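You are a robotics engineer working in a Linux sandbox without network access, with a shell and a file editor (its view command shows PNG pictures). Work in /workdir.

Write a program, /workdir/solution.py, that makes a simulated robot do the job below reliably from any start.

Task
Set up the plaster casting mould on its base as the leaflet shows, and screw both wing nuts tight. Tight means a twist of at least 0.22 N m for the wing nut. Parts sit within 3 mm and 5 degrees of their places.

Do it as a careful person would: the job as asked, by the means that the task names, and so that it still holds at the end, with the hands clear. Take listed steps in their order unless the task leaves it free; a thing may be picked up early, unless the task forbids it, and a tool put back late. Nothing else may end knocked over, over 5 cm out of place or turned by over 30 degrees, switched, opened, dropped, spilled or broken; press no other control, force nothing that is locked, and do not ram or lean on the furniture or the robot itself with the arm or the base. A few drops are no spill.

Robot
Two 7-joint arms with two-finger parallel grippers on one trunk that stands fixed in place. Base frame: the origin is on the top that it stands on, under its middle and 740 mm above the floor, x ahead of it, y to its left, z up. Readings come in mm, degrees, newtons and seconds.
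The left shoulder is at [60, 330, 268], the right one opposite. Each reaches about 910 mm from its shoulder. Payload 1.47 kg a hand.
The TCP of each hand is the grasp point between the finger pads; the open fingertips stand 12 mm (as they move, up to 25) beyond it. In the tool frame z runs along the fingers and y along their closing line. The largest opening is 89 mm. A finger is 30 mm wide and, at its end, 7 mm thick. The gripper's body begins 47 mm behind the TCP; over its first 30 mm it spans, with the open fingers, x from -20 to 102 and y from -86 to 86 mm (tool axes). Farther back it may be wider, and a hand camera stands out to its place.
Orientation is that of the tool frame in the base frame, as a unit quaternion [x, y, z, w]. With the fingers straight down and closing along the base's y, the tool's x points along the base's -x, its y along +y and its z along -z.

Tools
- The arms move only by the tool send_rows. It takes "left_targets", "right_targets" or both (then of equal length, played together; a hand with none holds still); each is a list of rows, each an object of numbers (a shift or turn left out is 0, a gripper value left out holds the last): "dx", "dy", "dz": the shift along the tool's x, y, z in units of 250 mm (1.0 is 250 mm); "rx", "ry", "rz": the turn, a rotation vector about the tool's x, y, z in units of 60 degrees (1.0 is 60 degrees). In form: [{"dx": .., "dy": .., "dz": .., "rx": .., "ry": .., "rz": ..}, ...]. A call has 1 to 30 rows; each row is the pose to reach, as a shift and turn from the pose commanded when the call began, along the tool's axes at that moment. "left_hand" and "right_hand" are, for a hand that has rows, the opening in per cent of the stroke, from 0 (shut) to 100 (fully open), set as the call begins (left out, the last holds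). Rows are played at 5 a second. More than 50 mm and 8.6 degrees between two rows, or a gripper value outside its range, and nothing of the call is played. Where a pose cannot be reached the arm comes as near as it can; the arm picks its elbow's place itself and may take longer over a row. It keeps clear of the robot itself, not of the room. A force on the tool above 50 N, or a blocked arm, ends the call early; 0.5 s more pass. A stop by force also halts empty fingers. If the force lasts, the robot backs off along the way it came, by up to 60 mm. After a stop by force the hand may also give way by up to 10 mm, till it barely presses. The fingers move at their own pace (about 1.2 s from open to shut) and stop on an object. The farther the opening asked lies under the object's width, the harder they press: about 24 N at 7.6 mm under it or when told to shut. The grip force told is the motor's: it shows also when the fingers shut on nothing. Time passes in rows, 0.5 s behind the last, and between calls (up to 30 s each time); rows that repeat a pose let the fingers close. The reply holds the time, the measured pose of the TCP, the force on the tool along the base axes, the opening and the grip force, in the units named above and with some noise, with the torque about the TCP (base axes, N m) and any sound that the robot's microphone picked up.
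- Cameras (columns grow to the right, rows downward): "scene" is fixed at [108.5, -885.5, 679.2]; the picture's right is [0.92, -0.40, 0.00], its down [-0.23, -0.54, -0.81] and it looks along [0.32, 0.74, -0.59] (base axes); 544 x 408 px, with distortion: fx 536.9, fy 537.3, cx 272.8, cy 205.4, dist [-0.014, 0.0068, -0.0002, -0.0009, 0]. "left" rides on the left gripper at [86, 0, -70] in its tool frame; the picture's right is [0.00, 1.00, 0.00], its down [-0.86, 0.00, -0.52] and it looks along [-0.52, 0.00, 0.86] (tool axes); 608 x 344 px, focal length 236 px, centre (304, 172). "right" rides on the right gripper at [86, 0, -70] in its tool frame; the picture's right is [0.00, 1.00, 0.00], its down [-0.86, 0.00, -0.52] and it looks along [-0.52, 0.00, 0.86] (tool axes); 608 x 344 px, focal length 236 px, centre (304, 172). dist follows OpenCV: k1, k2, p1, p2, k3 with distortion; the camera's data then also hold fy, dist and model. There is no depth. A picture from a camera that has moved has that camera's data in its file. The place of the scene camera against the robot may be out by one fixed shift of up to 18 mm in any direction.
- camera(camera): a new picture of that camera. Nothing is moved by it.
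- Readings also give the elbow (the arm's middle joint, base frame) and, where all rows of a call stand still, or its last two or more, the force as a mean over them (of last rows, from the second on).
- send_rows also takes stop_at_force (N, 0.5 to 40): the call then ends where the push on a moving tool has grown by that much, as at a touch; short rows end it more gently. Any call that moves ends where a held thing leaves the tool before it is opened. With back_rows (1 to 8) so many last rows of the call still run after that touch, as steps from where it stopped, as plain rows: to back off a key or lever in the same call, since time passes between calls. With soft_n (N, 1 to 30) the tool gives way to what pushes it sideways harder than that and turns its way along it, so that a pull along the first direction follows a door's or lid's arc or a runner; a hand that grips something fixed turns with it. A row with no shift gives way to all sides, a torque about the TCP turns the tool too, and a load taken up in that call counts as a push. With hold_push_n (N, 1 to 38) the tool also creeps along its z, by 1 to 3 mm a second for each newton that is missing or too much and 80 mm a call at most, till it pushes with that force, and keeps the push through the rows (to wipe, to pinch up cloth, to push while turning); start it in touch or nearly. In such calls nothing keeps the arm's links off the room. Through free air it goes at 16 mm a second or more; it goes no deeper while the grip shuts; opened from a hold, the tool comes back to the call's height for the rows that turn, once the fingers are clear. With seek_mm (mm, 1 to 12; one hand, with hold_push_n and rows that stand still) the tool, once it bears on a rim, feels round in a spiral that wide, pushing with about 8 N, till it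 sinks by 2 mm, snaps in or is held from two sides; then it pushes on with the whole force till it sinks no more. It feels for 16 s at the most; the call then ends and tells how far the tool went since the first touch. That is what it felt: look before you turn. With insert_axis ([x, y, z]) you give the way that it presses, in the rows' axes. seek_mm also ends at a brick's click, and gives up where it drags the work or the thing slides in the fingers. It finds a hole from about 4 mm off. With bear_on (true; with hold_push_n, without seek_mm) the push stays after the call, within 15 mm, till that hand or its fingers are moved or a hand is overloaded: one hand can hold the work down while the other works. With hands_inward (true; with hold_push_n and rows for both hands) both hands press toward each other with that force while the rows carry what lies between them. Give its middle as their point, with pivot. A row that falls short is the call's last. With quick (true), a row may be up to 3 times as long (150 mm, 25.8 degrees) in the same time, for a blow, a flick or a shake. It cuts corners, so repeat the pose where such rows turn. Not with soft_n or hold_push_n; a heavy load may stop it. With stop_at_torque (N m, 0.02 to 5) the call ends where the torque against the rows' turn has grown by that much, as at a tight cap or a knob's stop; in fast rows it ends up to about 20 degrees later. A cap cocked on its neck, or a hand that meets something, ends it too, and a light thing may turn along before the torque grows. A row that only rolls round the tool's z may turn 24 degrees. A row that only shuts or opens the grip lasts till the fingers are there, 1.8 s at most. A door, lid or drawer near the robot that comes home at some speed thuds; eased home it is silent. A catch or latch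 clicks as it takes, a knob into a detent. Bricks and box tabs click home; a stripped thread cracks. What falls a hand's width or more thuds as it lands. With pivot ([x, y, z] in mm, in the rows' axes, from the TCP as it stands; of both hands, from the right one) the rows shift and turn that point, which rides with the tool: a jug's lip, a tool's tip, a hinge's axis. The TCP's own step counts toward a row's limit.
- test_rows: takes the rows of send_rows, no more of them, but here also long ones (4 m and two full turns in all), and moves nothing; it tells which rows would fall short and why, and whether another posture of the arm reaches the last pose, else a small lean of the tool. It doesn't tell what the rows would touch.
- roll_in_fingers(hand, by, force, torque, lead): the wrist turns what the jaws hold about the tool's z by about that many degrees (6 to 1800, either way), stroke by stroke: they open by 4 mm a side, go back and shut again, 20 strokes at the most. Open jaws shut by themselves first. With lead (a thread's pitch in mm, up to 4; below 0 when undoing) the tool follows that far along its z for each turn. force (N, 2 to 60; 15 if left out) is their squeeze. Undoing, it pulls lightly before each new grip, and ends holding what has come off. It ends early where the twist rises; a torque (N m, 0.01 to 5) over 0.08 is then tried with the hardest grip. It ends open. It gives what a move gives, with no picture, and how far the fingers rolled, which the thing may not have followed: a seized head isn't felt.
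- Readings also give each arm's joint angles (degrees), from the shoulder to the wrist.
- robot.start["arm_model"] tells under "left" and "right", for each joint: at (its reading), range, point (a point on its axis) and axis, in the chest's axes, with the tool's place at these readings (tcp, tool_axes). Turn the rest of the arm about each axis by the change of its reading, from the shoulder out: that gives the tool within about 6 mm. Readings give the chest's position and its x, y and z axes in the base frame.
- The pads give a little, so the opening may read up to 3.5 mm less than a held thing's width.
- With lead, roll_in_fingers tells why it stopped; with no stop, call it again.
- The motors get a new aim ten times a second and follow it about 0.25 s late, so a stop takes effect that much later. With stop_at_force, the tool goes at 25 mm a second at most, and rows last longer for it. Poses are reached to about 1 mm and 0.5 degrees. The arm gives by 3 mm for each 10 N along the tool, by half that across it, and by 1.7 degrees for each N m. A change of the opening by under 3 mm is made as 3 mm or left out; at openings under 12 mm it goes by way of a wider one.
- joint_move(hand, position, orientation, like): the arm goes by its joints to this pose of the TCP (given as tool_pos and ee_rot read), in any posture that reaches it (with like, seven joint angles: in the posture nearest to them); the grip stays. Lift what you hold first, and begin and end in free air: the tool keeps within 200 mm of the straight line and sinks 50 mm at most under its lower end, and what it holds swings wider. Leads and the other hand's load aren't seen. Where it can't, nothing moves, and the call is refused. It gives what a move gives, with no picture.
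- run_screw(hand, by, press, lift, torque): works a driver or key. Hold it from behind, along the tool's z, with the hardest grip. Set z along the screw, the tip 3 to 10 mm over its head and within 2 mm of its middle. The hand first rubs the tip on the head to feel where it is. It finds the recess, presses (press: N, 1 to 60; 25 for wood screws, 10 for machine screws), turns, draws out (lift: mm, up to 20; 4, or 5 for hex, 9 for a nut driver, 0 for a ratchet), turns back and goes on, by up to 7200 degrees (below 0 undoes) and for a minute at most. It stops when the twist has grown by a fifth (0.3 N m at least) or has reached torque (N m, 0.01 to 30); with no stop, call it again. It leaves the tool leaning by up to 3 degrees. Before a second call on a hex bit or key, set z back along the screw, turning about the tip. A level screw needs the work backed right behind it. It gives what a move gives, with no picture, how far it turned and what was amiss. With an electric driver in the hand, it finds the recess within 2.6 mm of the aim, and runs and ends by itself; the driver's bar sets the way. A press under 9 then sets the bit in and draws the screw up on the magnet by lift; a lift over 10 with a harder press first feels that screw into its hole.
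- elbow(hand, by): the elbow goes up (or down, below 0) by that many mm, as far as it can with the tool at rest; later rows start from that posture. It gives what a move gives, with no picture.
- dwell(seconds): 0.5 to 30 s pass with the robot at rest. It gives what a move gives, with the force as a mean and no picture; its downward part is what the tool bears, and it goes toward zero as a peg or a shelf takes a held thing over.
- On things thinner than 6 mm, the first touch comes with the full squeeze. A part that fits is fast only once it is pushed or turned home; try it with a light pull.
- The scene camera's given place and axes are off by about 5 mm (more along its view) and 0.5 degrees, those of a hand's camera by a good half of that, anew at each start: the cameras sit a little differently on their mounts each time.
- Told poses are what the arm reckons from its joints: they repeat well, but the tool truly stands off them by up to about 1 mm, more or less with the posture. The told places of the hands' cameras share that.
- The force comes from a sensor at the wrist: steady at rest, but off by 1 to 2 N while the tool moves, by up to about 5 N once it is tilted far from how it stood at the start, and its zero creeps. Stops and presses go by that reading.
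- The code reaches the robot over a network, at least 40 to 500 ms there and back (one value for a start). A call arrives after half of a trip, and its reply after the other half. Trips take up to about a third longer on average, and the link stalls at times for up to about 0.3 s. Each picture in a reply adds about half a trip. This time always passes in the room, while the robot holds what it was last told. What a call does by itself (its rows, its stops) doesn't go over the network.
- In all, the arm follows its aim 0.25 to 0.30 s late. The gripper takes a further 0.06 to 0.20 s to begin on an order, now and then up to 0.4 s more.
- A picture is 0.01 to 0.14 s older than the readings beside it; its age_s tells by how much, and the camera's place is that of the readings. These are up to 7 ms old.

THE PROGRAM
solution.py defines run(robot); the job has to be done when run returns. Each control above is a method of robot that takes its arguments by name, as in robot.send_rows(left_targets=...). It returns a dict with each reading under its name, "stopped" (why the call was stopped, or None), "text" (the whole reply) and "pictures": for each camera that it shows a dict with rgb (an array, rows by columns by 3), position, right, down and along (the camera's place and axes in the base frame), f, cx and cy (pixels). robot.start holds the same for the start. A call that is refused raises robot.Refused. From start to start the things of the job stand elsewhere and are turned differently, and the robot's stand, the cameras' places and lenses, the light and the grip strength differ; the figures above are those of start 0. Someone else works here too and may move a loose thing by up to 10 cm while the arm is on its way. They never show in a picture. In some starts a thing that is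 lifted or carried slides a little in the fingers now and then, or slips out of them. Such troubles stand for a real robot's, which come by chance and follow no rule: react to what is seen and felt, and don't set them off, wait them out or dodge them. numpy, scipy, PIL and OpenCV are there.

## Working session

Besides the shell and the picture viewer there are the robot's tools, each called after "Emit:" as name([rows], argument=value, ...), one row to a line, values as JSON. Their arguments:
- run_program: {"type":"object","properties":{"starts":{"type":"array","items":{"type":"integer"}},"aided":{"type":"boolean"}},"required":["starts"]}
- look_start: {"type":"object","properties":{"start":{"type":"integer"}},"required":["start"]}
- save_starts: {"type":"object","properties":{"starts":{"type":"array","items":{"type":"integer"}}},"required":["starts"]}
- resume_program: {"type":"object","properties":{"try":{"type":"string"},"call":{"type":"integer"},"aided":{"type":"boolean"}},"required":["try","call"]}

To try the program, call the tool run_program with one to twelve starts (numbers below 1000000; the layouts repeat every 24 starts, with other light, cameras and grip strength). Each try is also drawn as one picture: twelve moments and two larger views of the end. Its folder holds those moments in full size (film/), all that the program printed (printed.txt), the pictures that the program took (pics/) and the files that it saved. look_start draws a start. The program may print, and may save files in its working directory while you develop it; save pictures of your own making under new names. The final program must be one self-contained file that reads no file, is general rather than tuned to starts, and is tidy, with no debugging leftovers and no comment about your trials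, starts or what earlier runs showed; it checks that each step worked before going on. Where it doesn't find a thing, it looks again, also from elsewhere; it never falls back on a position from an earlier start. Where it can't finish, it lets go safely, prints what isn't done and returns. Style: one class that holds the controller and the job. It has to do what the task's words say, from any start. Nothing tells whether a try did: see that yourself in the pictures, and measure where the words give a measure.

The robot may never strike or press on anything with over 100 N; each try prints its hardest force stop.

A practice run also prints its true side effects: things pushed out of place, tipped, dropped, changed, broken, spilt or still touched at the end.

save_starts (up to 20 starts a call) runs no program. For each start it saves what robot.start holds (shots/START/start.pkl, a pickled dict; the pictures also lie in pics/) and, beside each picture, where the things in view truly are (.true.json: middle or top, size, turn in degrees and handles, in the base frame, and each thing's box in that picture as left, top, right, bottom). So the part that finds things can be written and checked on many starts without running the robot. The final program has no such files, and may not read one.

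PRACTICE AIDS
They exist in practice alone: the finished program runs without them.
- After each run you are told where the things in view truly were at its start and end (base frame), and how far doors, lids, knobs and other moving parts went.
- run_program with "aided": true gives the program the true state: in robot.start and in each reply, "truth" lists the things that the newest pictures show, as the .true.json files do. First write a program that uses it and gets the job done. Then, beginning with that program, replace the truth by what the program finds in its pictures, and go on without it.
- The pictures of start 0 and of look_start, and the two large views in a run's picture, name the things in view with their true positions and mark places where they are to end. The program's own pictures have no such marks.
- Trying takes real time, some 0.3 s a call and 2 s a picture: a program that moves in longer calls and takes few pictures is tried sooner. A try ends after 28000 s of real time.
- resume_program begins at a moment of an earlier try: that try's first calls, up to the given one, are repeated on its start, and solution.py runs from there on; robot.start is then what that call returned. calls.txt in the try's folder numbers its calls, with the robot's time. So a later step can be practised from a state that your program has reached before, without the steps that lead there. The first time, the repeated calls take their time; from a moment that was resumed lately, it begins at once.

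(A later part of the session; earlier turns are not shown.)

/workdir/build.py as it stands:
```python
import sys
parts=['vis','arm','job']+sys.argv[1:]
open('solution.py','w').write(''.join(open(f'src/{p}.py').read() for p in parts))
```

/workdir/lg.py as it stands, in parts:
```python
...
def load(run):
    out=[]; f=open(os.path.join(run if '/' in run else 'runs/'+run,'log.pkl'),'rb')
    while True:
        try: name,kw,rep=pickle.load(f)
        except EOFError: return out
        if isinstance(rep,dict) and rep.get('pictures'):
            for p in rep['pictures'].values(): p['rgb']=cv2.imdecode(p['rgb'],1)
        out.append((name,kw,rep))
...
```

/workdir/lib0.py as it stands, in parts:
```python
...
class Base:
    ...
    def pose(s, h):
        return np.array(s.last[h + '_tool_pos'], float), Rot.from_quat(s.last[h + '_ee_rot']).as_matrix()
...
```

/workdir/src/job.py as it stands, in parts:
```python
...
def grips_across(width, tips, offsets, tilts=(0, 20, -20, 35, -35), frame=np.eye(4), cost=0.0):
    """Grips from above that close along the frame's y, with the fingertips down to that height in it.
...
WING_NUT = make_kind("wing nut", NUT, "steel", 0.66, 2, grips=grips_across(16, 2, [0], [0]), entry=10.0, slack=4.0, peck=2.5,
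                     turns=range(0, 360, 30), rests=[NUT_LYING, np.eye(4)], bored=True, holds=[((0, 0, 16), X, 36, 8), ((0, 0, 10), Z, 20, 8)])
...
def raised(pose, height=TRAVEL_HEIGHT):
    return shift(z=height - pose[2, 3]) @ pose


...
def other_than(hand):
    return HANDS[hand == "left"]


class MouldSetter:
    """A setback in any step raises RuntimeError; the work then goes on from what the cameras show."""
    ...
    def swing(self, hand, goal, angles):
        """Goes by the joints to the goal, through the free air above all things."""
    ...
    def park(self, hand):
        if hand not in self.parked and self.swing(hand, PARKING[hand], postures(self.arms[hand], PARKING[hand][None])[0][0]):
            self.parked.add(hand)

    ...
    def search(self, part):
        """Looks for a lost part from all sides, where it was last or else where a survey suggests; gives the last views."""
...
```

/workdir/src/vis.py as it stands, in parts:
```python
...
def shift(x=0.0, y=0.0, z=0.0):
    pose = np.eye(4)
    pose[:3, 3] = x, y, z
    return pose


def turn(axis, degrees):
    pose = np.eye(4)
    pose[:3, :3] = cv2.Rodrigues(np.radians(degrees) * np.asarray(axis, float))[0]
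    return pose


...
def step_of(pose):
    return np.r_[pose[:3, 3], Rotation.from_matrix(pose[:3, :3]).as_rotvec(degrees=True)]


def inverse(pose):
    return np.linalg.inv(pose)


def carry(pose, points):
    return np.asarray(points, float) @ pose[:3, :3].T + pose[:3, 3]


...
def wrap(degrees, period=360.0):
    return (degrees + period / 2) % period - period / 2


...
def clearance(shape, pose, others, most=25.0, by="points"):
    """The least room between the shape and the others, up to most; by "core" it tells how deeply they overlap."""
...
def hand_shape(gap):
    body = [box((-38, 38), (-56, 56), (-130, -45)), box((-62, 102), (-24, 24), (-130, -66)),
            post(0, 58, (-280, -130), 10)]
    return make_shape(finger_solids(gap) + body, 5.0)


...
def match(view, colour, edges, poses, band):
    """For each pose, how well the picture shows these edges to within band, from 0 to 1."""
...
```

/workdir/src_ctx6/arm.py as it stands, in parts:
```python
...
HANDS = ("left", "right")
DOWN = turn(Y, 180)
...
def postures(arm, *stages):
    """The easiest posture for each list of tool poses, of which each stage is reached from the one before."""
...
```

```bash
cd /workdir && cat > src/x_nut.py <<'E'
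def run(robot):
    job=MouldSetter(robot)
    nuts={14:shift(90,-243)@turn(Z,97),16:shift(88,165)@turn(Z,120)}
    tr=[t for t in robot.start['truth'] if t['name']=='mould base'][0]
    nut=nuts[14 if tr['centre'][1]<-200 else 16]@shift(0,10,8)@turn(X,90)
    shown=set()
    for hand in HANDS:
        job.park(other_than(hand))
        mid=shift(330,0,260)@turn(Z,180)@DOWN
        job.swing(hand,mid,postures(job.arms[hand],mid[None])[0][0])
        for spot,axis,width,depth in WING_NUT.holds:
            closing,frame=nut[:3,:3]@axis,shift(*carry(nut,spot))
            frame[:3,:3]=np.c_[np.cross(closing,Z),closing,Z]
            for tilt in range(-60,61,15):
                for g in grips_across(width,-7.7,[-np.clip(tilt/2,-12,12)],[tilt],frame):
                    out=[]
                    for T in (raised(g.pose),g.pose):
                        st=step_of(inverse(job.aim[hand])@T)/np.repeat([250,60],3)
                        rep=robot.test_rows(**{hand+'_targets':[dict(zip(("dx","dy","dz","rx","ry","rz"),st.tolist()))]})
                        out.append(rep['text'])
                    ang,cost=postures(job.arms[hand],g.pose[None],raised(g.pose)[None])
                    room=clearance(hand_shape(width+7),g.pose,job.body[hand])
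                    print(hand,width,tilt,g.name[-1],'z',g.pose[:3,2].round(2),'model %.1f room %.0f'%(cost[0],room),ang[0].round(),'|',out[0].replace('\n',' '),'|',out[1].replace('\n',' '),file=open('out.txt','a'))
    print(list(rep))
E
python build.py x_nut
```

```text
(no output)
```

Emit:
run_program(starts=[14,16], aided=true)

```text
start 14: the program ran to its end; ended at 19 s after 116 calls; force stops 0; side effects: none; picture: runs/032_start14/film.png
truly, at the start (base frame, mm): mould base middle [294.0, -255.0, 44.0], turned -92.0 degrees; pink bead mould middle [278.0, -50.0, 10.0], turned 6.0 degrees; blue dentil mould middle [163.0, 82.0, 10.0], turned -170.0 degrees; long board middle [417.0, -265.0, 31.0], turned -90.0 degrees; long board middle [457.0, -265.0, 31.0], turned -90.0 degrees; long board middle [497.0, -265.0, 31.0], turned -90.0 degrees; end board middle [280.0, -454.0, 28.0], turned 0.0 degrees; clamp block middle [411.0, -453.0, 27.0], turned 21.0 degrees; end board middle [280.0, -496.0, 28.0], turned 0.0 degrees; clamp block middle [471.0, -523.0, 27.0], turned -129.0 degrees; wing nut middle [90.0, -243.0, 8.0], turned 97.0 degrees; wing nut middle [411.0, -47.0, 8.0], turned 162.0 degrees; mould leaflet middle [624.0, -265.0, 133.0], turned -90.0 degrees; dimmer knob middle [320.0, 140.0, 7.0], turned -90.0 degrees; dimmer knob middle [260.0, 140.0, 7.0], turned -90.0 degrees; dimmer knob middle [320.0, 194.0, 7.0], turned -90.0 degrees
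truly, at the end (base frame, mm): mould base middle [294.0, -255.0, 44.0], turned -92.0 degrees; pink bead mould middle [278.0, -50.0, 10.0], turned 6.0 degrees; blue dentil mould middle [163.0, 82.0, 10.0], turned -170.0 degrees; long board middle [417.0, -265.0, 31.0], turned -90.0 degrees; long board middle [457.0, -265.0, 31.0], turned -90.0 degrees; long board middle [497.0, -265.0, 31.0], turned -90.0 degrees; end board middle [280.0, -454.0, 28.0], turned 0.0 degrees; clamp block middle [411.0, -453.0, 27.0], turned 21.0 degrees; end board middle [280.0, -496.0, 28.0], turned 0.0 degrees; clamp block middle [471.0, -523.0, 27.0], turned -129.0 degrees; wing nut middle [90.0, -243.0, 8.0], turned 97.0 degrees; wing nut middle [411.0, -47.0, 8.0], turned 162.0 degrees; dimmer knob middle [320.0, 140.0, 7.0], turned -90.0 degrees; dimmer knob middle [260.0, 140.0, 7.0], turned -90.0 degrees; dimmer knob middle [320.0, 194.0, 7.0], turned -90.0 degrees; dimmer knob middle [260.0, 194.0, 7.0], turned -90.0 degrees
['stopped', 'text', 'right hand would fall short', 'truth', 'pictures']

start 16: the program ran to its end; ended at 44 s after 116 calls; force stops 0; side effects: none; picture: runs/032_start16/film.png
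truly, at the start (base frame, mm): mould base middle [226.0, -114.0, 44.0], turned 179.0 degrees; pink bead mould middle [415.0, 201.0, 10.0], turned -155.0 degrees; blue dentil mould middle [256.0, 152.0, 10.0], turned 7.0 degrees; long board middle [417.0, -115.0, 31.0], turned -90.0 degrees; long board middle [457.0, -115.0, 31.0], turned -90.0 degrees; long board middle [497.0, -115.0, 31.0], turned -90.0 degrees; end board middle [280.0, -304.0, 28.0], turned 0.0 degrees; clamp block middle [457.0, -256.0, 27.0], turned 143.0 degrees; end board middle [280.0, -346.0, 28.0], turned 0.0 degrees; clamp block middle [448.0, -410.0, 27.0], turned 17.0 degrees; wing nut middle [447.0, 22.0, 8.0], turned -158.0 degrees; mould leaflet middle [624.0, -115.0, 133.0], turned -90.0 degrees
truly, at the end (base frame, mm): mould base middle [226.0, -114.0, 44.0], turned 179.0 degrees; pink bead mould middle [415.0, 201.0, 10.0], turned -155.0 degrees; blue dentil mould middle [256.0, 152.0, 10.0], turned 7.0 degrees; long board middle [417.0, -115.0, 31.0], turned -90.0 degrees; long board middle [457.0, -115.0, 31.0], turned -90.0 degrees; long board middle [497.0, -115.0, 31.0], turned -90.0 degrees; end board middle [280.0, -304.0, 28.0], turned 0.0 degrees; clamp block middle [457.0, -256.0, 27.0], turned 143.0 degrees; end board middle [280.0, -346.0, 28.0], turned 0.0 degrees; clamp block middle [448.0, -410.0, 27.0], turned 17.0 degrees; wing nut middle [447.0, 22.0, 8.0], turned -158.0 degrees; wing nut middle [88.0, 165.0, 8.0], turned 120.0 degrees; dimmer knob middle [320.0, 344.0, 7.0], turned -90.0 degrees; dimmer knob middle [260.0, 344.0, 7.0], turned -90.0 degrees; dimmer knob middle [320.0, 290.0, 7.0], turned -90.0 degrees; dimmer knob middle [260.0, 290.0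, 7.0], turned -90.0 degrees
['stopped', 'text', 'every row is in reach', 'truth', 'pictures']
```

```bash
cd /workdir && sed -n '1p;5p;40p' runs/032_start14/out.txt | cut -c1-900; cat runs/032_start1[46]/out.txt | tr '|' '\n' | grep -v model | sed -E 's/[-0-9.]+/N/g' | sort | uniq -c | sort -rn | cut -c1-330 | head -20
```

```text
left 36 -60 180 z [ 0.86  0.11 -0.5 ] model 0.5 room -35 [108.  38.   0.  79. -52.  95. 126.] | left hand would fall short: row 1 (row 1: the arm would meet the other arm; short by 145.0 mm and 26.0 degrees; no clear posture reaches the last pose from here) | left hand would fall short: row 1 (row 1: the arm would meet the robot's body; short by 98.0 mm and 14.0 degrees; no clear posture reaches the last pose from here)
left 36 -15 0 z [ 0.26  0.03 -0.97] model 0.2 room -15 [ 92.  22.   0.  91. -16.  70. -75.] | left hand would fall short: row 1 (row 1: the arm would meet the other arm; short by 156.0 mm and 79.0 degrees; no clear posture reaches the last pose from here) | left hand would fall short: row 1 (row 1: the arm would meet the other arm; short by 155.0 mm and 66.0 degrees; no clear posture reaches the last pose from here)
right 36 30 180 z [-0.5  -0.06 -0.87] model 2.2 room -4 [ 32. -61.   0. 163.  12. 105.  25.] | right hand would fall short: row 1 (row 1: the arm would meet the robot's body; short by 26.0 mm and 2.0 degrees; no clear posture reaches the last pose from here) | right hand would fall short: row 1 (row 1: the arm would meet the robot's body; short by 44.0 mm and 3.0 degrees; no clear posture reaches the last pose from here)
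     29  every row is in reach 
     25  left hand would fall short: row N (row N: the arm would meet the other arm; short by N mm and N degrees; no clear posture reaches the last pose from here) 
     24  every row is in reach
     17  right hand would fall short: row N (row N: the arm would meet the robot's body; short by N mm and N degrees; no clear posture reaches the last pose from here) 
     17  right hand would fall short: row N (row N: the arm would meet the other arm; short by N mm and N degrees; no clear posture reaches the last pose from here) 
     13  left hand would fall short: row N (row N: the arm would meet the other arm; short by N mm and N degrees; no clear posture reaches the last pose from here)
     10  right hand would fall short: row N (row N: the arm would meet the other arm; short by N mm and N degrees; no clear posture reaches the last pose from here; it does with the tool turned by [N, N, N] degrees about the base axes)
      9  left hand would fall short: row N (row N: the arm would meet the robot's body; short by N mm and N degrees; no clear posture reaches the last pose from here)
      8  right hand would fall short: row N (row N: joint N, N at its end (N is at the shoulder); short by N mm and N degrees; no clear posture reaches the last pose from here)
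      8  left hand would fall short: row N (row N: the arm would meet the robot's body; short by N mm and N degrees; no clear posture reaches the last pose from here; it does with the tool turned by [N, N, N] degrees about the base axes)
      7  right hand would fall short: row N (row N: the arm would meet the robot's body; short by N mm and N degrees; no clear posture reaches the last pose from here)
      7  right hand would fall short: row N (row N: the arm would meet the other arm; short by N mm and N degrees; no clear posture reaches the last pose from here; it does with the tool turned by [N, N, N] degrees about the base axes) 
      6  right hand would fall short: row N (row N: the arm would meet the robot's body; short by N mm and N degrees; no clear posture reaches the last pose from here; it does with the tool turned by [N, N, N] degrees about the base axes)
      6  right hand would fall short: row N (row N: joint N at its end (N is at the shoulder); short by N mm and N degrees; no clear posture reaches the last pose from here)
      5  right hand would fall short: row N (row N: the arm would meet the robot's body; short by N mm and N degrees; no clear posture reaches the last pose from here; it does with the tool turned by [N, N, N] degrees about the base axes) 
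      5  left hand would fall short: row N (row N: the arm would meet the robot's body; short by N mm and N degrees; another posture of the arm reaches the last pose)
      4  right hand would fall short: row N (row N: the arm would meet the robot's body; short by N mm and N degrees; another posture of the arm reaches the last pose)
      4  left hand would fall short: row N (row N: joint N at its end (N is at the shoulder); short by N mm and N degrees; another posture of the arm reaches the last pose)
      3  left hand would fall short: row N (row N: joint N, N at its end (N is at the shoulder); short by N mm and N degrees; no clear posture reaches the last pose from here; it does with the tool turned by [N, N, N] degrees about the base axes) 
      3  left hand would fall short: row N (row N: joint N at its end (N is at the shoulder); short by N mm and N degrees; no clear posture reaches the last pose from here; it does with the tool turned by [N, N, N] degrees about the base axes)
```

```bash
cd /workdir && cat > t56.py <<'E'
import re,sys
def c(t):
    if 'every row' in t: return 'OK'
    s=re.search(r'short by ([\d.]+)',t)[1]
    why='body' if 'body' in t else 'arm' if 'other arm' in t else 'jnt' if 'joint' in t else '?'
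    e='OTHER' if 'another posture' in t else (re.search(r'turned by (\[.*?\])',t) or [0,'no'])[1].replace('.0','').replace(' ','')
    return f'{why}{s[:-2]}:{e}'
for l in open(sys.argv[1]):
    a,b,d=l.split('|')
    print(re.sub(' +',' ',a).replace('. ',' '),c(b),c(d))
E
python t56.py runs/032_start14/out.txt; echo; python t56.py runs/032_start16/out.txt
```

```text
left 36 -60 180 z [ 0.86 0.11 -0.5 ] model 0.5 room -35 [108 38 0 79 -52 95 126.]  arm145:no body98:no
left 36 -45 180 z [ 0.7 0.09 -0.71] model 0.4 room -48 [103 32 0 84 -42 85 122.]  arm140:no body89:no
left 36 -30 0 z [ 0.5 0.06 -0.87] model 0.3 room -29 [ 98 26 0 88 -30 76 -66.]  arm161:no arm203:no
left 36 -30 180 z [ 0.5 0.06 -0.87] model 0.3 room -29 [ 98 26 0 88 -30 76 114.]  arm131:no body75:no
left 36 -15 0 z [ 0.26 0.03 -0.97] model 0.2 room -15 [ 92 22 0 91 -16 70 -75.]  arm156:no arm155:no
left 36 -15 180 z [ 0.26 0.03 -0.97] model 0.2 room -15 [ 92 22 0 91 -16 70 105.]  arm123:no arm116:no
left 36 0 0 z [ 0 0 -1.] model 0.0 room -22 [ 86 21 0 93 0 66 -87.]  arm149:no body96:no
left 36 0 180 z [-0 -0 -1.] model 0.0 room -22 [86 21 0 93 0 66 93.]  arm114:no arm101:no
left 36 15 0 z [-0.26 -0.03 -0.97] model 0.2 room -32 [ 81 21 0 94 16 67 -99.]  arm133:no body58:no
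left 36 15 180 z [-0.26 -0.03 -0.97] model 0.2 room -32 [81 21 0 94 16 67 81.]  arm104:no arm58:no
left 36 30 0 z [-0.5 -0.06 -0.87] model 0.4 room -28 [ 75 23 0 93 32 71 -110.]  arm107:no body36:no
left 36 30 180 z [-0.5 -0.06 -0.87] model 0.4 room -28 [75 23 0 93 32 71 70.]  arm91:no body44:no
left 36 45 0 z [-0.7 -0.09 -0.71] model 0.5 room -22 [ 70 27 0 91 45 79 -119.]  arm81:no body32:no
left 36 60 0 z [-0.86 -0.11 -0.5 ] model 0.6 room -22 [ 65 33 0 88 55 88 -126.]  arm53:no body30:no
left 20 -60 180 z [ 0.11 -0.86 -0.5 ] model 2.1 room -22 [ 92 10 0 146 13 -36 -6.]  OK OK
left 20 -45 180 z [ 0.09 -0.7 -0.71] model inf room -4 [100 8 0 128 85 -12 -73.]  arm62:[-15,-2,0] OK
left 20 -30 0 z [ 0.06 -0.5 -0.87] model inf room -31 [ 87 5 0 127 -6 19 -170.]  arm38:[-12,8,-5] body4:[-2,13,-7]
left 20 -30 180 z [ 0.06 -0.5 -0.87] model inf room -31 [ 87 5 0 127 -6 19 10.]  arm84:no body25:[-23,16,-11]
left 20 -15 0 z [ 0.03 -0.26 -0.97] model 4.9 room -30 [ 50 14 40 111 -15 44 -166.]  arm77:no body10:[-4,29,-8]
left 20 -15 180 z [ 0.03 -0.26 -0.97] model 0.2 room -30 [ 87 11 0 111 -2 43 5.]  arm89:no body41:[-24,18,-5]
left 20 0 0 z [ 0 -0 -1.] model 4.6 room -21 [ 55 26 40 92 -17 68 -165.]  arm99:no arm91:no
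left 20 0 180 z [-0 0 -1.] model 0.0 room -21 [87 21 0 93 0 66 4.]  arm91:no arm91:no
left 20 15 0 z [-0.03 0.26 -0.97] model 4.5 room -5 [ 62 41 40 68 -21 94 -164.]  arm120:no arm147:no
left 20 15 180 z [-0.03 0.26 -0.97] model 0.0 room -5 [87 35 0 69 1 91 4.]  arm112:no arm133:no
left 20 30 0 z [-0.06 0.5 -0.87] model inf room -115 [ 86 57 0 33 2 119 -176.]  arm140:no arm187:no
left 20 30 180 z [-0.06 0.5 -0.87] model inf room -115 [ 86 57 0 33 2 119 4.]  arm132:no arm155:no
left 20 45 0 z [-0.09 0.7 -0.71] model inf room -30 [ 86 75 0 5 3 143 -176.]  arm160:no arm218:no
left 20 60 0 z [-0.11 0.86 -0.5 ] model inf room -45 [ 86 81 0 2 3 155 -176.]  arm182:no arm243:no
right 36 -60 180 z [ 0.86 0.11 -0.5 ] model inf room -21 [165 -48 0 169 -21 116 159.]  body94:no jnt139:no
right 36 -45 180 z [ 0.7 0.09 -0.71] model inf room -21 [160 -69 0 170 -21 118 150.]  body83:no jnt144:no
right 36 -30 0 z [ 0.5 0.06 -0.87] model inf room -25 [147 -87 0 171 -22 118 -47.]  body112:no jnt195:no
right 36 -30 180 z [ 0.5 0.06 -0.87] model inf room -25 [147 -87 0 171 -22 118 133.]  body70:no jnt130:no
right 36 -15 0 z [ 0.26 0.03 -0.97] model inf room -24 [113 -98 0 171 -15 110 -79.]  body97:no body164:no
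right 36 -15 180 z [ 0.26 0.03 -0.97] model inf room -24 [113 -98 0 171 -15 110 101.]  body56:no jnt109:no
right 36 0 0 z [ 0 0 -1.] model inf room -15 [ 68 -94 0 170 -0 104 -119.]  body86:no body117:no
right 36 0 180 z [-0 -0 -1.] model inf room -15 [ 68 -94 0 170 -0 104 61.]  body43:no jnt82:no
right 36 15 0 z [-0.26 -0.03 -0.97] model inf room -7 [ 43 -79 0 167 9 104 -143.]  body60:no body65:no
right 36 15 180 z [-0.26 -0.03 -0.97] model inf room -7 [ 43 -79 0 167 9 104 37.]  body32:no jnt44:no
right 36 30 0 z [-0.5 -0.06 -0.87] model 2.4 room -4 [ 32 -61 0 163 12 105 -155.]  body27:no body35:no
right 36 30 180 z [-0.5 -0.06 -0.87] model 2.2 room -4 [ 32 -61 0 163 12 105 25.]  body26:no body44:no
right 36 45 0 z [-0.7 -0.09 -0.71] model 5.3 room 2 [ 70 -55 -40 160 -0 102 -133.]  body13:[-17,19,15] body32:no
right 36 60 0 z [-0.86 -0.11 -0.5 ] model inf room 3 [ 23 -24 0 154 14 109 -167.]  body11:[-7,10,9] body30:no
right 20 -60 180 z [ 0.11 -0.86 -0.5 ] model inf room -22 [ 90 -18 0 149 -6 109 174.]  OK OK
right 20 -45 180 z [ 0.09 -0.7 -0.71] model inf room -4 [ 89 -35 0 154 -6 105 173.]  OK OK
right 20 -30 0 z [ 0.06 -0.5 -0.87] model 0.6 room 3 [ 86 -54 0 160 -5 103 -10.]  OK body6:[-2,13,-7]
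right 20 -30 180 z [ 0.06 -0.5 -0.87] model 6.0 room -10 [ 34 -72 40 159 14 107 127.]  OK body25:[-23,16,-11]
right 20 -15 0 z [ 0.03 -0.26 -0.97] model inf room -7 [ 82 -74 0 166 -4 103 -15.]  body5:[-2,14,-4] jnt21:[-4,29,-8]
right 20 -15 180 z [ 0.03 -0.26 -0.97] model inf room -15 [ 82 -74 0 166 -4 103 165.]  body42:[-30,-4,0] jnt56:[-24,18,-5]
right 20 0 0 z [ 0 -0 -1.] model inf room -15 [ 71 -95 0 170 -0 104 -26.]  body34:[-24,18,0] jnt86:no
right 20 0 180 z [-0 0 -1.] model inf room -16 [ 71 -95 0 170 -0 104 154.]  body58:no jnt85:no
right 20 15 0 z [-0.03 0.26 -0.97] model inf room -46 [ 22 -112 0 173 16 115 -68.]  body54:no jnt128:no
right 20 15 180 z [-0.03 0.26 -0.97] model inf room -46 [ 22 -112 0 173 16 115 113.]  body46:no jnt114:no
right 20 30 0 z [-0.06 0.5 -0.87] model inf room -50 [ -58 -104 0 171 19 139 -143.]  body71:no jnt167:no
right 20 30 180 z [-0.06 0.5 -0.87] model inf room -50 [ -58 -104 0 171 19 139 37.]  body63:no jnt132:no
right 20 45 0 z [-0.09 0.7 -0.71] model inf room -37 [ -68 -86 0 173 15 136 -158.]  jnt96:no jnt198:no
right 20 60 0 z [-0.11 0.86 -0.5 ] model inf room -34 [ -71 -65 0 175 13 129 -166.]  jnt145:no jnt224:no

left 36 -60 180 z [ 0.75 0.43 -0.5 ] model 6.2 room 2 [164 -22 -40 147 -30 110 169.]  body59:OTHER body106:OTHER
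left 36 -45 180 z [ 0.61 0.35 -0.71] model 1.5 room 7 [117 -32 0 154 -23 98 152.]  OK OK
left 36 -30 0 z [ 0.43 0.25 -0.87] model 0.2 room 12 [108 -48 0 159 -19 92 -38.]  OK OK
left 36 -30 180 z [ 0.43 0.25 -0.87] model 0.2 room 12 [108 -48 0 159 -19 92 142.]  OK OK
left 36 -15 0 z [ 0.22 0.13 -0.97] model 2.4 room 25 [ 96 -61 0 163 -12 87 -52.]  OK OK
left 36 -15 180 z [ 0.22 0.13 -0.97] model 2.4 room 25 [ 96 -61 0 163 -12 87 128.]  OK OK
left 36 0 0 z [ 0 0 -1.] model inf room 25 [ 78 -71 0 167 0 84 -72.]  OK jnt14:OTHER
left 36 0 180 z [-0 -0 -1.] model inf room 25 [ 78 -71 0 167 0 84 108.]  OK body34:OTHER
left 36 15 0 z [-0.22 -0.13 -0.97] model inf room 25 [ 57 -74 0 168 15 86 -94.]  OK body40:OTHER
left 36 15 180 z [-0.22 -0.13 -0.97] model inf room 25 [ 57 -74 0 168 15 86 86.]  OK body55:OTHER
left 36 30 0 z [-0.43 -0.25 -0.87] model inf room 25 [ 35 -68 0 168 27 93 -117.]  OK body5:OTHER
left 36 30 180 z [-0.43 -0.25 -0.87] model inf room 25 [ 35 -68 0 168 27 93 63.]  OK jnt4:OTHER
left 36 45 0 z [-0.61 -0.35 -0.71] model 0.8 room 25 [ 19 -55 0 167 33 100 -135.]  OK body9:[1,13,-8]
left 36 60 0 z [-0.75 -0.43 -0.5 ] model inf room 25 [ 10 -38 0 165 35 104 -148.]  OK body12:[-1,12,-9]
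left 20 -60 180 z [ 0.43 -0.75 -0.5 ] model inf room -42 [-138 -97 0 183 -32 149 143.]  jnt98:[24,1,18] jnt186:[24,1,18]
left 20 -45 180 z [ 0.35 -0.61 -0.71] model inf room -47 [-147 -112 0 178 -39 149 125.]  jnt56:[5,-9,11] jnt161:[11,-18,21]
left 20 -30 0 z [ 0.25 -0.43 -0.87] model inf room -38 [ 19 -74 0 169 -145 -63 -54.]  body47:[28,-5,11] jnt130:[28,-5,11]
left 20 -30 180 z [ 0.25 -0.43 -0.87] model inf room -38 [ 18 -74 0 169 -144 -63 126.]  jnt13:[6,-11,7] jnt125:[13,8,0]
left 20 -15 0 z [ 0.13 -0.22 -0.97] model inf room -3 [ 91 -91 0 174 -8 84 -149.]  body44:[26,15,0] body111:[13,8,0]
left 20 -15 180 z [ 0.13 -0.22 -0.97] model inf room -3 [ 91 -91 0 174 -8 84 31.]  OK jnt80:OTHER
left 20 0 0 z [ 0 -0 -1.] model inf room 10 [ 80 -70 0 166 0 84 -160.]  body14:OTHER body61:[4,14,0]
left 20 0 180 z [-0 0 -1.] model inf room 25 [ 80 -70 0 166 0 84 20.]  OK jnt11:OTHER
left 20 15 0 z [-0.13 0.22 -0.97] model 2.4 room 25 [ 75 -51 0 158 4 88 -166.]  OK OK
left 20 15 180 z [-0.13 0.22 -0.97] model 0.3 room 25 [ 75 -51 0 158 4 88 14.]  OK OK
left 20 30 0 z [-0.25 0.43 -0.87] model 5.1 room 25 [ 119 -46 -40 150 -11 95 -144.]  OK OK
left 20 30 180 z [-0.25 0.43 -0.87] model 0.1 room 25 [ 72 -34 0 150 6 94 10.]  OK OK
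left 20 45 0 z [-0.35 0.61 -0.71] model inf room 25 [ 69 -18 0 142 7 101 -172.]  OK OK
left 20 60 0 z [-0.43 0.75 -0.5 ] model inf room 25 [ 68 -3 0 134 8 109 -173.]  OK OK
right 36 -60 180 z [ 0.75 0.43 -0.5 ] model 0.8 room 2 [108 2 0 132 -75 61 127.]  body62:OTHER body106:OTHER
right 36 -45 180 z [ 0.61 0.35 -0.71] model 0.7 room -5 [101 -1 0 130 -59 51 111.]  arm73:[8,-13,0] body31:[-1,-13,-8]
right 36 -30 0 z [ 0.43 0.25 -0.87] model 0.5 room -7 [ 95 -1 0 126 -38 48 -90.]  arm30:[15,-26,0] body82:OTHER
right 36 -30 180 z [ 0.43 0.25 -0.87] model 0.5 room -7 [ 95 -1 0 127 -38 48 90.]  arm75:[15,-26,0] OK
right 36 -15 0 z [ 0.22 0.13 -0.97] model 0.2 room -14 [ 91 2 0 121 -17 52 -109.]  arm48:no body67:OTHER
right 36 -15 180 z [ 0.22 0.13 -0.97] model 0.2 room -14 [ 91 2 0 121 -17 52 71.]  arm73:no OK
right 36 0 0 z [ 0 0 -1.] model 0.0 room -7 [ 86 7 0 112 0 61 -124.]  arm57:no body58:[4,14,0]
right 36 0 180 z [-0 -0 -1.] model 0.0 room -7 [ 86 7 0 112 0 61 56.]  arm71:no arm19:[13,8,0]
right 36 15 0 z [-0.22 -0.13 -0.97] model 0.1 room -23 [ 81 14 0 102 12 74 -133.]  arm63:no body53:[-7,13,0]
right 36 15 180 z [-0.22 -0.13 -0.97] model 0.1 room -23 [ 81 14 0 102 12 74 47.]  arm68:no arm17:[13,7,-4]
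right 36 30 0 z [-0.43 -0.25 -0.87] model 0.2 room -24 [ 76 23 0 91 21 88 -139.]  arm68:no body39:OTHER
right 36 30 180 z [-0.43 -0.25 -0.87] model 0.2 room -24 [76 23 0 91 21 88 41.]  arm64:no OK
right 36 45 0 z [-0.61 -0.35 -0.71] model 0.3 room -24 [ 71 34 0 78 29 103 -141.]  arm71:no body40:[1,13,-8]
right 36 60 0 z [-0.75 -0.43 -0.5 ] model 0.5 room -13 [ 68 47 0 64 37 118 -140.]  arm73:no jnt40:[-1,12,-9]
right 20 -60 180 z [ 0.43 -0.75 -0.5 ] model inf room -20 [100 75 0 13 -32 146 142.]  arm118:no arm185:[24,1,18]
right 20 -45 180 z [ 0.35 -0.61 -0.71] model 0.8 room -23 [ 96 45 0 58 -19 118 154.]  arm101:no arm157:[11,-18,21]
right 20 -30 0 z [ 0.25 -0.43 -0.87] model 0.1 room -34 [ 93 29 0 81 -13 98 -25.]  arm79:no arm118:[28,-5,11]
right 20 -30 180 z [ 0.25 -0.43 -0.87] model 0.1 room -34 [ 93 29 0 81 -13 98 155.]  arm79:no arm124:[13,-23,15]
right 20 -15 0 z [ 0.13 -0.22 -0.97] model 0.1 room -51 [ 90 16 0 98 -8 79 -28.]  arm77:no arm83:[26,15,0]
right 20 -15 180 z [ 0.13 -0.22 -0.97] model 0.1 room -51 [ 90 16 0 98 -8 79 152.]  arm57:no arm83:[-8,-28,5]
right 20 0 0 z [ 0 -0 -1.] model 0.0 room -20 [ 87 6 0 113 0 61 -33.]  arm68:no arm18:[4,14,0]
right 20 0 180 z [-0 0 -1.] model 0.0 room -13 [ 87 6 0 113 0 61 147.]  arm37:[8,29,0] arm18:[7,-13,0]
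right 20 15 0 z [-0.13 0.22 -0.97] model 0.5 room -20 [ 84 -2 0 126 13 44 -44.]  arm53:[26,15,0] OK
right 20 15 180 z [-0.13 0.22 -0.97] model 0.5 room -2 [ 84 -2 0 126 13 44 136.]  arm12:[4,14,3] OK
right 20 30 0 z [-0.25 0.43 -0.87] model 1.1 room -3 [ 82 -7 0 136 36 31 -66.]  arm30:[13,7,0] OK
right 20 30 180 z [-0.25 0.43 -0.87] model 1.1 room 16 [ 82 -7 0 136 36 31 114.]  OK OK
right 20 45 0 z [-0.35 0.61 -0.71] model 0.9 room 18 [ 81 -9 0 141 71 28 -99.]  OK OK
right 20 60 0 z [-0.43 0.75 -0.5 ] model 1.2 room 22 [ 75 -9 0 145 99 38 -127.]  OK OK
```

```bash
cd /workdir && cat > t57.py <<'E'
from lg import *
for run in sys.argv[1:]:
    f=open(run+'/log.pkl','rb'); seen=set(); last=None
    while True:
        try: name,kw,rep=pickle.load(f)
        except EOFError: break
        if isinstance(rep,dict) and 'left_joint angles' in rep: last=rep
        if isinstance(rep,str):
            key=(kw['hand'],*np.round(np.array(kw['position'])/10))
            if key in seen or len(seen)>7: continue
            seen.add(key); R=Rotation.from_quat(kw['orientation']).as_matrix(); h=kw['hand']
            print(run[-3:],h[0],np.round(kw['position']).astype(int),'z',R[:,2].round(1),'x',R[:,0].round(1),np.round(kw['like']).astype(int),'from',np.round(last[h+'_joint angles']).astype(int))
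E
timeout 300 python t57.py runs/031_* runs/028_start1{03,11,13,24,26} | sed -E 's/ +/ /g' | cut -c1-170; python - <<'E'
import pickle
s=pickle.load(open('/workdir/shots/0/start.pkl','rb'))
print(s['arm_model']['right']['range'])
E
```

```text
110 r [ 101 -241 210] z [-0.7 -0.1 -0.7] x [-0.7 -0.1 0.7] [ 70 -55 -40 160 0 102 -132] from [ 32 -33 5 150 2 64 127]
111 r [ 129 -206 218] z [-0.1 0.2 -1. ] x [ 0.3 -0.9 -0.2] [ 45 -86 0 170 9 92 116] from [112 -80 3 169 -17 88 83]
111 r [ 144 -198 218] z [-0.1 0.1 -1. ] x [ 0.6 -0.8 -0.2] [ 42 -77 0 168 10 88 97] from [112 -80 3 169 -17 88 83]
111 r [ 157 -186 218] z [-0.1 0.1 -1. ] x [ 0.8 -0.6 -0.2] [ 42 -68 0 165 10 84 81] from [112 -80 3 169 -17 88 83]
111 r [ 54 -184 218] z [ 0.1 0.1 -1. ] x [-0.8 -0.6 -0.2] [ 109 -84 0 169 -9 91 -110] from [102 -52 2 158 -7 79 -56]
111 l [208 239 218] z [ 0.1 0.1 -1. ] x [-0.8 -0.6 -0.2] [ 46 -71 0 166 -10 84 -96] from [-16 -81 1 169 10 88 116]
111 r [ 124 -180 224] z [-0.1 0.3 -0.9] x [-0.4 0.9 0.3] [ 36 -85 0 170 20 91 -78] from [-56 -6 -3 107 0 79 0]
111 r [ 62 -192 218] z [ 0.1 0.1 -1. ] x [-0.7 -0.7 -0.2] [ 105 -89 0 170 -8 93 -124] from [105 -56 1 160 -9 80 -64]
111 l [197 376 218] z [ 0.2 -0.1 -1. ] x [-0.9 0.4 -0.2] [-33 -87 0 170 8 91 124] from [-34 -54 0 159 10 79 63]
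112 l [407 77 210] z [-0.6 -0.6 -0.5] x [-0.4 -0.4 0.9] [ 11 16 0 112 46 94 -139] from [ 46 5 -8 114 1 61 150]
112 l [361 77 210] z [-0.6 -0.6 -0.5] x [-0.4 -0.4 0.9] [ 13 9 0 122 47 91 -140] from [ 46 5 -8 114 1 61 150]
112 l [ 97 170 210] z [-0.6 -0.3 -0.7] x [-0.6 -0.3 0.7] [ 20 -55 0 167 33 99 -135] from [-16 -45 0 137 0 88 -16]
126 r [399 45 210] z [ 0.6 -0.6 -0.5] x [ 0.4 -0.4 0.9] [ 70 25 0 100 -52 91 132] from [ 43 26 4 86 -2 69 -75]
126 r [445 43 210] z [ 0.6 -0.6 -0.5] x [ 0.4 -0.4 0.9] [ 66 28 0 96 -54 89 129] from [ 43 26 4 86 -2 69 -75]
126 l [208 336 217] z [ 0.1 -0.1 -1. ] x [-0.8 0.5 -0.2] [-15 -87 0 171 7 90 133] from [-23 -62 0 163 10 81 80]
126 l [206 317 217] z [ 0.2 0.1 -1. ] x [-0.9 -0.5 -0.2] [ 18 -88 0 171 -7 91 -133] from [ -38 -62 -2 163 18 83 -102]
126 l [227 326 225] z [ 0.2 -0.3 -0.9] x [ 0.6 -0.7 0.3] [-28 -83 0 170 20 89 -78] from [-16 -45 0 137 0 88 -16]
126 l [199 337 217] z [ 0.1 -0.1 -1. ] x [-0.8 0.6 -0.2] [-18 -89 0 171 8 93 126] from [-21 -56 0 160 10 80 64]
126 l [211 349 217] z [ 0.1 -0.1 -1. ] x [-0.6 0.8 -0.2] [-23 -80 0 169 10 89 105] from [-21 -56 0 160 10 80 64]
146 r [259 174 210] z [-0.9 0. -0.5] x [-0.5 0. 0.9] [ 49 45 0 67 44 109 -132] from [ 41 16 0 99 0 64 154]
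146 r [213 172 210] z [-0.9 0. -0.5] x [-0.5 0. 0.9] [ 53 38 0 80 45 103 -133] from [ 41 16 0 99 0 64 154]
153 r [470 135 210] z [-0.2 0.2 -1. ] x [-0.7 0.7 0.3] [ 42 31 0 79 18 72 -100] from [ 80 70 -36 42 -18 137 127]
155 r [211 70 210] z [-0.9 0. -0.5] x [-0.5 0. 0.9] [ 47 23 0 102 40 102 -142] from [ 47 21 -1 93 0 66 148]
155 r [205 116 210] z [-0.9 0. -0.5] x [-0.5 0. 0.9] [ 50 28 0 94 43 101 -139] from [ 47 21 -1 93 0 66 148]
155 r [167 80 210] z [-0.9 0. -0.5] x [-0.5 0. 0.9] [ 51 19 0 108 43 98 -141] from [ 47 21 -1 93 0 66 148]
155 r [161 126 210] z [-0.9 0. -0.5] x [-0.5 0. 0.9] [ 55 25 0 100 45 97 -137] from [ 47 21 -1 93 0 66 148]
155 r [125 98 210] z [-0.9 0. -0.5] x [-0.5 0. 0.9] [ 57 17 0 111 46 94 -139] from [ 47 21 -1 93 0 66 148]
155 r [165 85 210] z [-0.6 -0.6 -0.5] x [-0.4 -0.4 0.9] [ 64 41 0 72 20 124 -158] from [ 47 21 -1 93 0 66 148]
103 r [ 212 -399 218] z [ 0.2 0. -1. ] x [-1. -0.1 -0.2] [-33 -83 0 170 6 84 144] from [ 12 -57 -1 161 -11 77 -82]
103 r [ 202 -223 218] z [ 0.1 0.2 -1. ] x [-0.5 -0.9 -0.2] [ 30 -79 0 170 5 81 150] from [ 68 -69 2 167 -17 75 73]
111 l [ 210 -162 210] z [ 0. -0. -1.] x [ 0.1 -1. 0. ] [ 73 9 0 109 0 62 -13] from [ 67 12 2 105 0 63 -107]
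111 r [ 189 -198 218] z [ 0.1 0.2 -1. ] x [-0.5 -0.9 -0.2] [ 42 -78 0 170 3 79 161] from [ 73 -62 3 165 -18 73 79]
126 r [389 49 210] z [ 0.6 -0.6 -0.5] x [ 0.4 -0.4 0.9] [ 72 25 0 100 -51 92 133] from [ 43 25 4 86 -2 68 -74]
126 r [435 41 210] z [ 0.6 -0.6 -0.5] x [ 0.4 -0.4 0.9] [ 67 27 0 98 -54 89 130] from [ 43 25 4 86 -2 68 -74]
[[-175.0, 175.0], [-116.0, 118.0], [-175.0, 175.0], [-3.0, 181.0], [-175.0, 175.0], [-95.0, 178.0], [-175.0, 175.0]]
```

```bash
cd /workdir && cat > t58.py <<'E'
from lg import *
import re
def truths(run):
    f=open(run+'/log.pkl','rb'); n=-1; out={}
    while True:
        try: name,kw,rep=pickle.load(f)
        except EOFError: return out
        if isinstance(rep,str) or name=='test_rows': continue
        n+=1
        if name=='camera': out[n]=(kw['camera'],rep.get('truth') or [])
if __name__=='__main__':
  for run in sys.argv[1:]:
    T=truths(run); errs=[]
    for l in open(run+'/log.txt'):
        m=re.match(r'#(\d+) +follow \[(.*?)\] (-?[\d.]+) base (.*)',l)
        if m:
            p=np.array(m[2].split(),float); h,tr=T[int(m[1])]
            t=[t for t in tr if t['name']=='mould base']
            if t:
                d=turn(Z,-p[3])[:2,:2]@(p[:2]-t[0]['centre'][:2]); errs.append((int(m[1]),h[0],*d,wrap(p[3]-t[0]['yaw'],180)))
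    E=np.array([e[2:] for e in errs])
    print(run[5:],'mean',E.mean(0).round(1),'sd',E.std(0).round(1),' '.join('#%d%s(%.1f,%.1f)'%e[:4] for e in errs if np.hypot(e[2],e[3])>1.9)[:330])
E
timeout 500 python t58.py runs/031_* runs/028_start1{03,11,13,24,26}
```

```text
031_start110 mean [0.6 0.2 0.1] sd [0.6 0.4 0.1] 
031_start111 mean [ 1.3 -0.6 -0.1] sd [1.6 0.6 0.4] #44l(3.0,0.1) #46l(3.0,0.2) #50l(3.7,0.2) #54l(3.5,0.3) #58l(3.3,0.1) #62l(4.2,0.2) #66l(3.7,-0.0) #70l(3.6,0.2) #74l(2.7,0.6) #80l(3.4,-0.5) #92l(2.8,-1.0) #94l(3.1,-2.0) #98l(0.9,-2.1) #104l(1.1,-1.7) #136l(2.4,-0.9) #138l(3.0,-0.8) #147l(3.4,-0.7)
031_start112 mean [-0.5  1.   0.2] sd [1.2 0.9 0.1] #44l(2.6,1.8) #46l(2.7,1.5) #68l(-1.3,1.7) #70l(-1.3,1.9) #88l(-1.3,1.4) #90l(-1.5,1.9) #95l(-1.6,1.9) #106l(-1.9,1.4) #115l(-1.7,1.2) #127l(-1.9,1.9) #129l(-2.0,1.9) #136l(-1.9,1.9) #158r(-0.2,2.3)
031_start126 mean [-0.8 -0.3  0.3] sd [0.4 0.6 0.1] #64l(-1.8,0.8) #257l(-1.2,-1.6)
031_start146 mean [ 0.1 -0.6 -0.3] sd [0.6 0.9 0.2] #476l(-0.9,-1.9)
031_start148 mean [-0.1  0.  -0.2] sd [0.7 0.3 0.3] 
031_start153 mean [-0.3 -0.4  0.1] sd [1.  0.4 0.1] #66l(1.9,-0.6) #126r(-1.8,-1.1) #128r(-1.8,-1.4)
031_start155 mean [ 0.3 -0.6  0.1] sd [0.7 0.5 0.2] #105l(1.6,-1.3) #112l(1.5,-1.4)
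028_start103 mean [-0.1  0.6  0.2] sd [0.4 0.7 0.1] #179r(-0.1,2.0) #185r(-0.1,2.5)
028_start111 mean [ 1.4  0.3 -1.8] sd [ 6.5  2.1 11.7] #44l(2.4,0.6) #46l(2.4,0.7) #50l(48.6,15.5) #53l(2.7,0.9) #55l(2.1,0.4) #57l(2.0,0.5) #63l(2.8,0.5) #75l(3.1,-0.3) #77l(3.0,-0.2) #81l(2.7,-1.4) #85l(2.7,-0.7) #89l(2.7,-0.3) #93l(1.9,-1.2) #97l(2.1,-0.3) #127l(2.5,0.1) #174l(2.4,-1.0) #238r(-1.1,2.2) #246r(-0.3,2.0)
028_start113 mean [-0.7 -0.2  0. ] sd [0.7 0.4 0.1] #92r(-2.0,-0.1) #125r(-1.9,0.3)
028_start124 mean [ 0.1 -0.4 -0.2] sd [0.8 0.4 0.2] #64l(1.9,-0.5) #66l(2.2,-0.7)
028_start126 mean [-0.4 -0.   0.3] sd [0.4 0.5 0.1] 
```

```bash
cd /workdir && cat t48.py; sed -n 68,90p lg.py; python - <<'E'
import json
print(open('/workdir/start0/pics/000_left.json').read()[:700])
E
ls runs/031_start111/pics | head -5; cat runs/031_start111/pics/$(ls runs/031_start111/pics | grep left.json | head -1) | head -30
```

```text
from lg import *
def short(run,n=45):
    out=[]; f=open(run+'/log.pkl','rb')
    for _ in range(n):
        try: name,kw,rep=pickle.load(f)
        except EOFError: break
        if isinstance(rep,dict) and rep.get('pictures'):
            for p in rep['pictures'].values(): p['rgb']=cv2.imdecode(p['rgb'],1)
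        out.append((name,kw,rep))
    return out
if __name__=='__main__':
  for run in sys.argv[1:]:
    job,V=views_of(short(run)); V=V[:12]; calib(job,V)
    T=all_truth(V); K={'pink':PINK,'blue':BLUE,'base':FOOT,'clamp':BLOCK}
    T=[(K[n],p) for n,p in T if n in K]
    for h in HANDS:
        W=[v for v in V if v.hand==h]
        fs=np.concatenate([finger_equations(v,1.5)[2] for v in W]).mean()
        likely=np.array([6,6,6,1,1,1]); total=step_of(job.misfit[h])/likely
        for reach in (7,4,3,2,1.5):
            for v in W: v.pose=v.told@nudge(total*likely)
            eq=[all_equations(W,k,p,[(STUDS,p)] if k is FOOT else [],reach) for k,p in T]
            e,w,s,bp,bc=map(np.concatenate,zip(*eq)); S=bc*likely
            total+=np.linalg.solve(S.T@(S*w[:,None])+np.eye(6),S.T@(e*w)-total)
        d=total*likely-step_of(job.misfit[h]); print(run[14:],h[0],'fs %.2f'%fs,'d %.1f %.1f'%(length(d[:3]),length(d[3:])),'%.2f'%s.mean(),end=' | ')
        for t in v.truth or []: d[(t['name'],tuple(t['centre']))]=t
    return [true_pose(t) for t in d.values() if t['name'] in TNAME]

def calib(job,V,verbose=False):
    for h in HANDS:
        W=[v for v in V[:6] if v.hand==h]; job.adjust(h,W,rough_misfit(W))
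    if verbose: print(*[step_of(job.misfit[h]).round(1) for h in HANDS])
    for v in V: v.pose=v.told@job.misfit[v.hand]
    p=locate_resting(V[:6],FOOT,propose(V[:6],FOOT,np.eye(4),((0,-680),(620,400)),1)[0],())
    for h in HANDS:
        job.adjust(h,[v for v in V[:12] if v.hand==h],job.misfit[h],Record(kind=FOOT,pose=p))
    for v in V: v.pose=v.told@job.misfit[v.hand]
    return {h:p for h in HANDS}

def fat(d): return Record(**dict(d,maps={},tones=[np.float32(t) for t in d['tones']],rgb=np.float32(d['rgb']),light=np.float32(d['rgb'])**GAMMA,clear=np.float32(d['clear'])))
KN={k.name:k for k in KINDS}
def dataset(which,pat='*'):
    for f in sorted(glob.glob('data/%s.pkl'%pat)):
        for row in pickle.load(open(f,'rb'))[which]:
            yield tuple(fat(x) if isinstance(x,dict) and 'rgb' in x else KN[x] if i==1 else x for i,x in enumerate(row))

def staged(run):
    """a job after take_stock, cached"""
{"position": [231.3, -35.8, 442.5], "right": [0.0004, 1.0, 0.0005], "down": [0.8557, -0.0006, 0.5176], "along": [0.5176, 0.0002, -0.8557], "f": 236.1, "cx": 304.0, "cy": 172.0, "age_s": 0.119}
000_left.json
000_left.png
000_right.json
000_right.png
000_scene.json
{"position": [377.1, -18.5, 399.3], "right": [0.002, 1.0, 0.001], "down": [0.8546, -0.0022, 0.5193], "along": [0.5193, -0.0002, -0.8546], "f": 236.1, "cx": 304.0, "cy": 172.0, "age_s": 0.044}
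```

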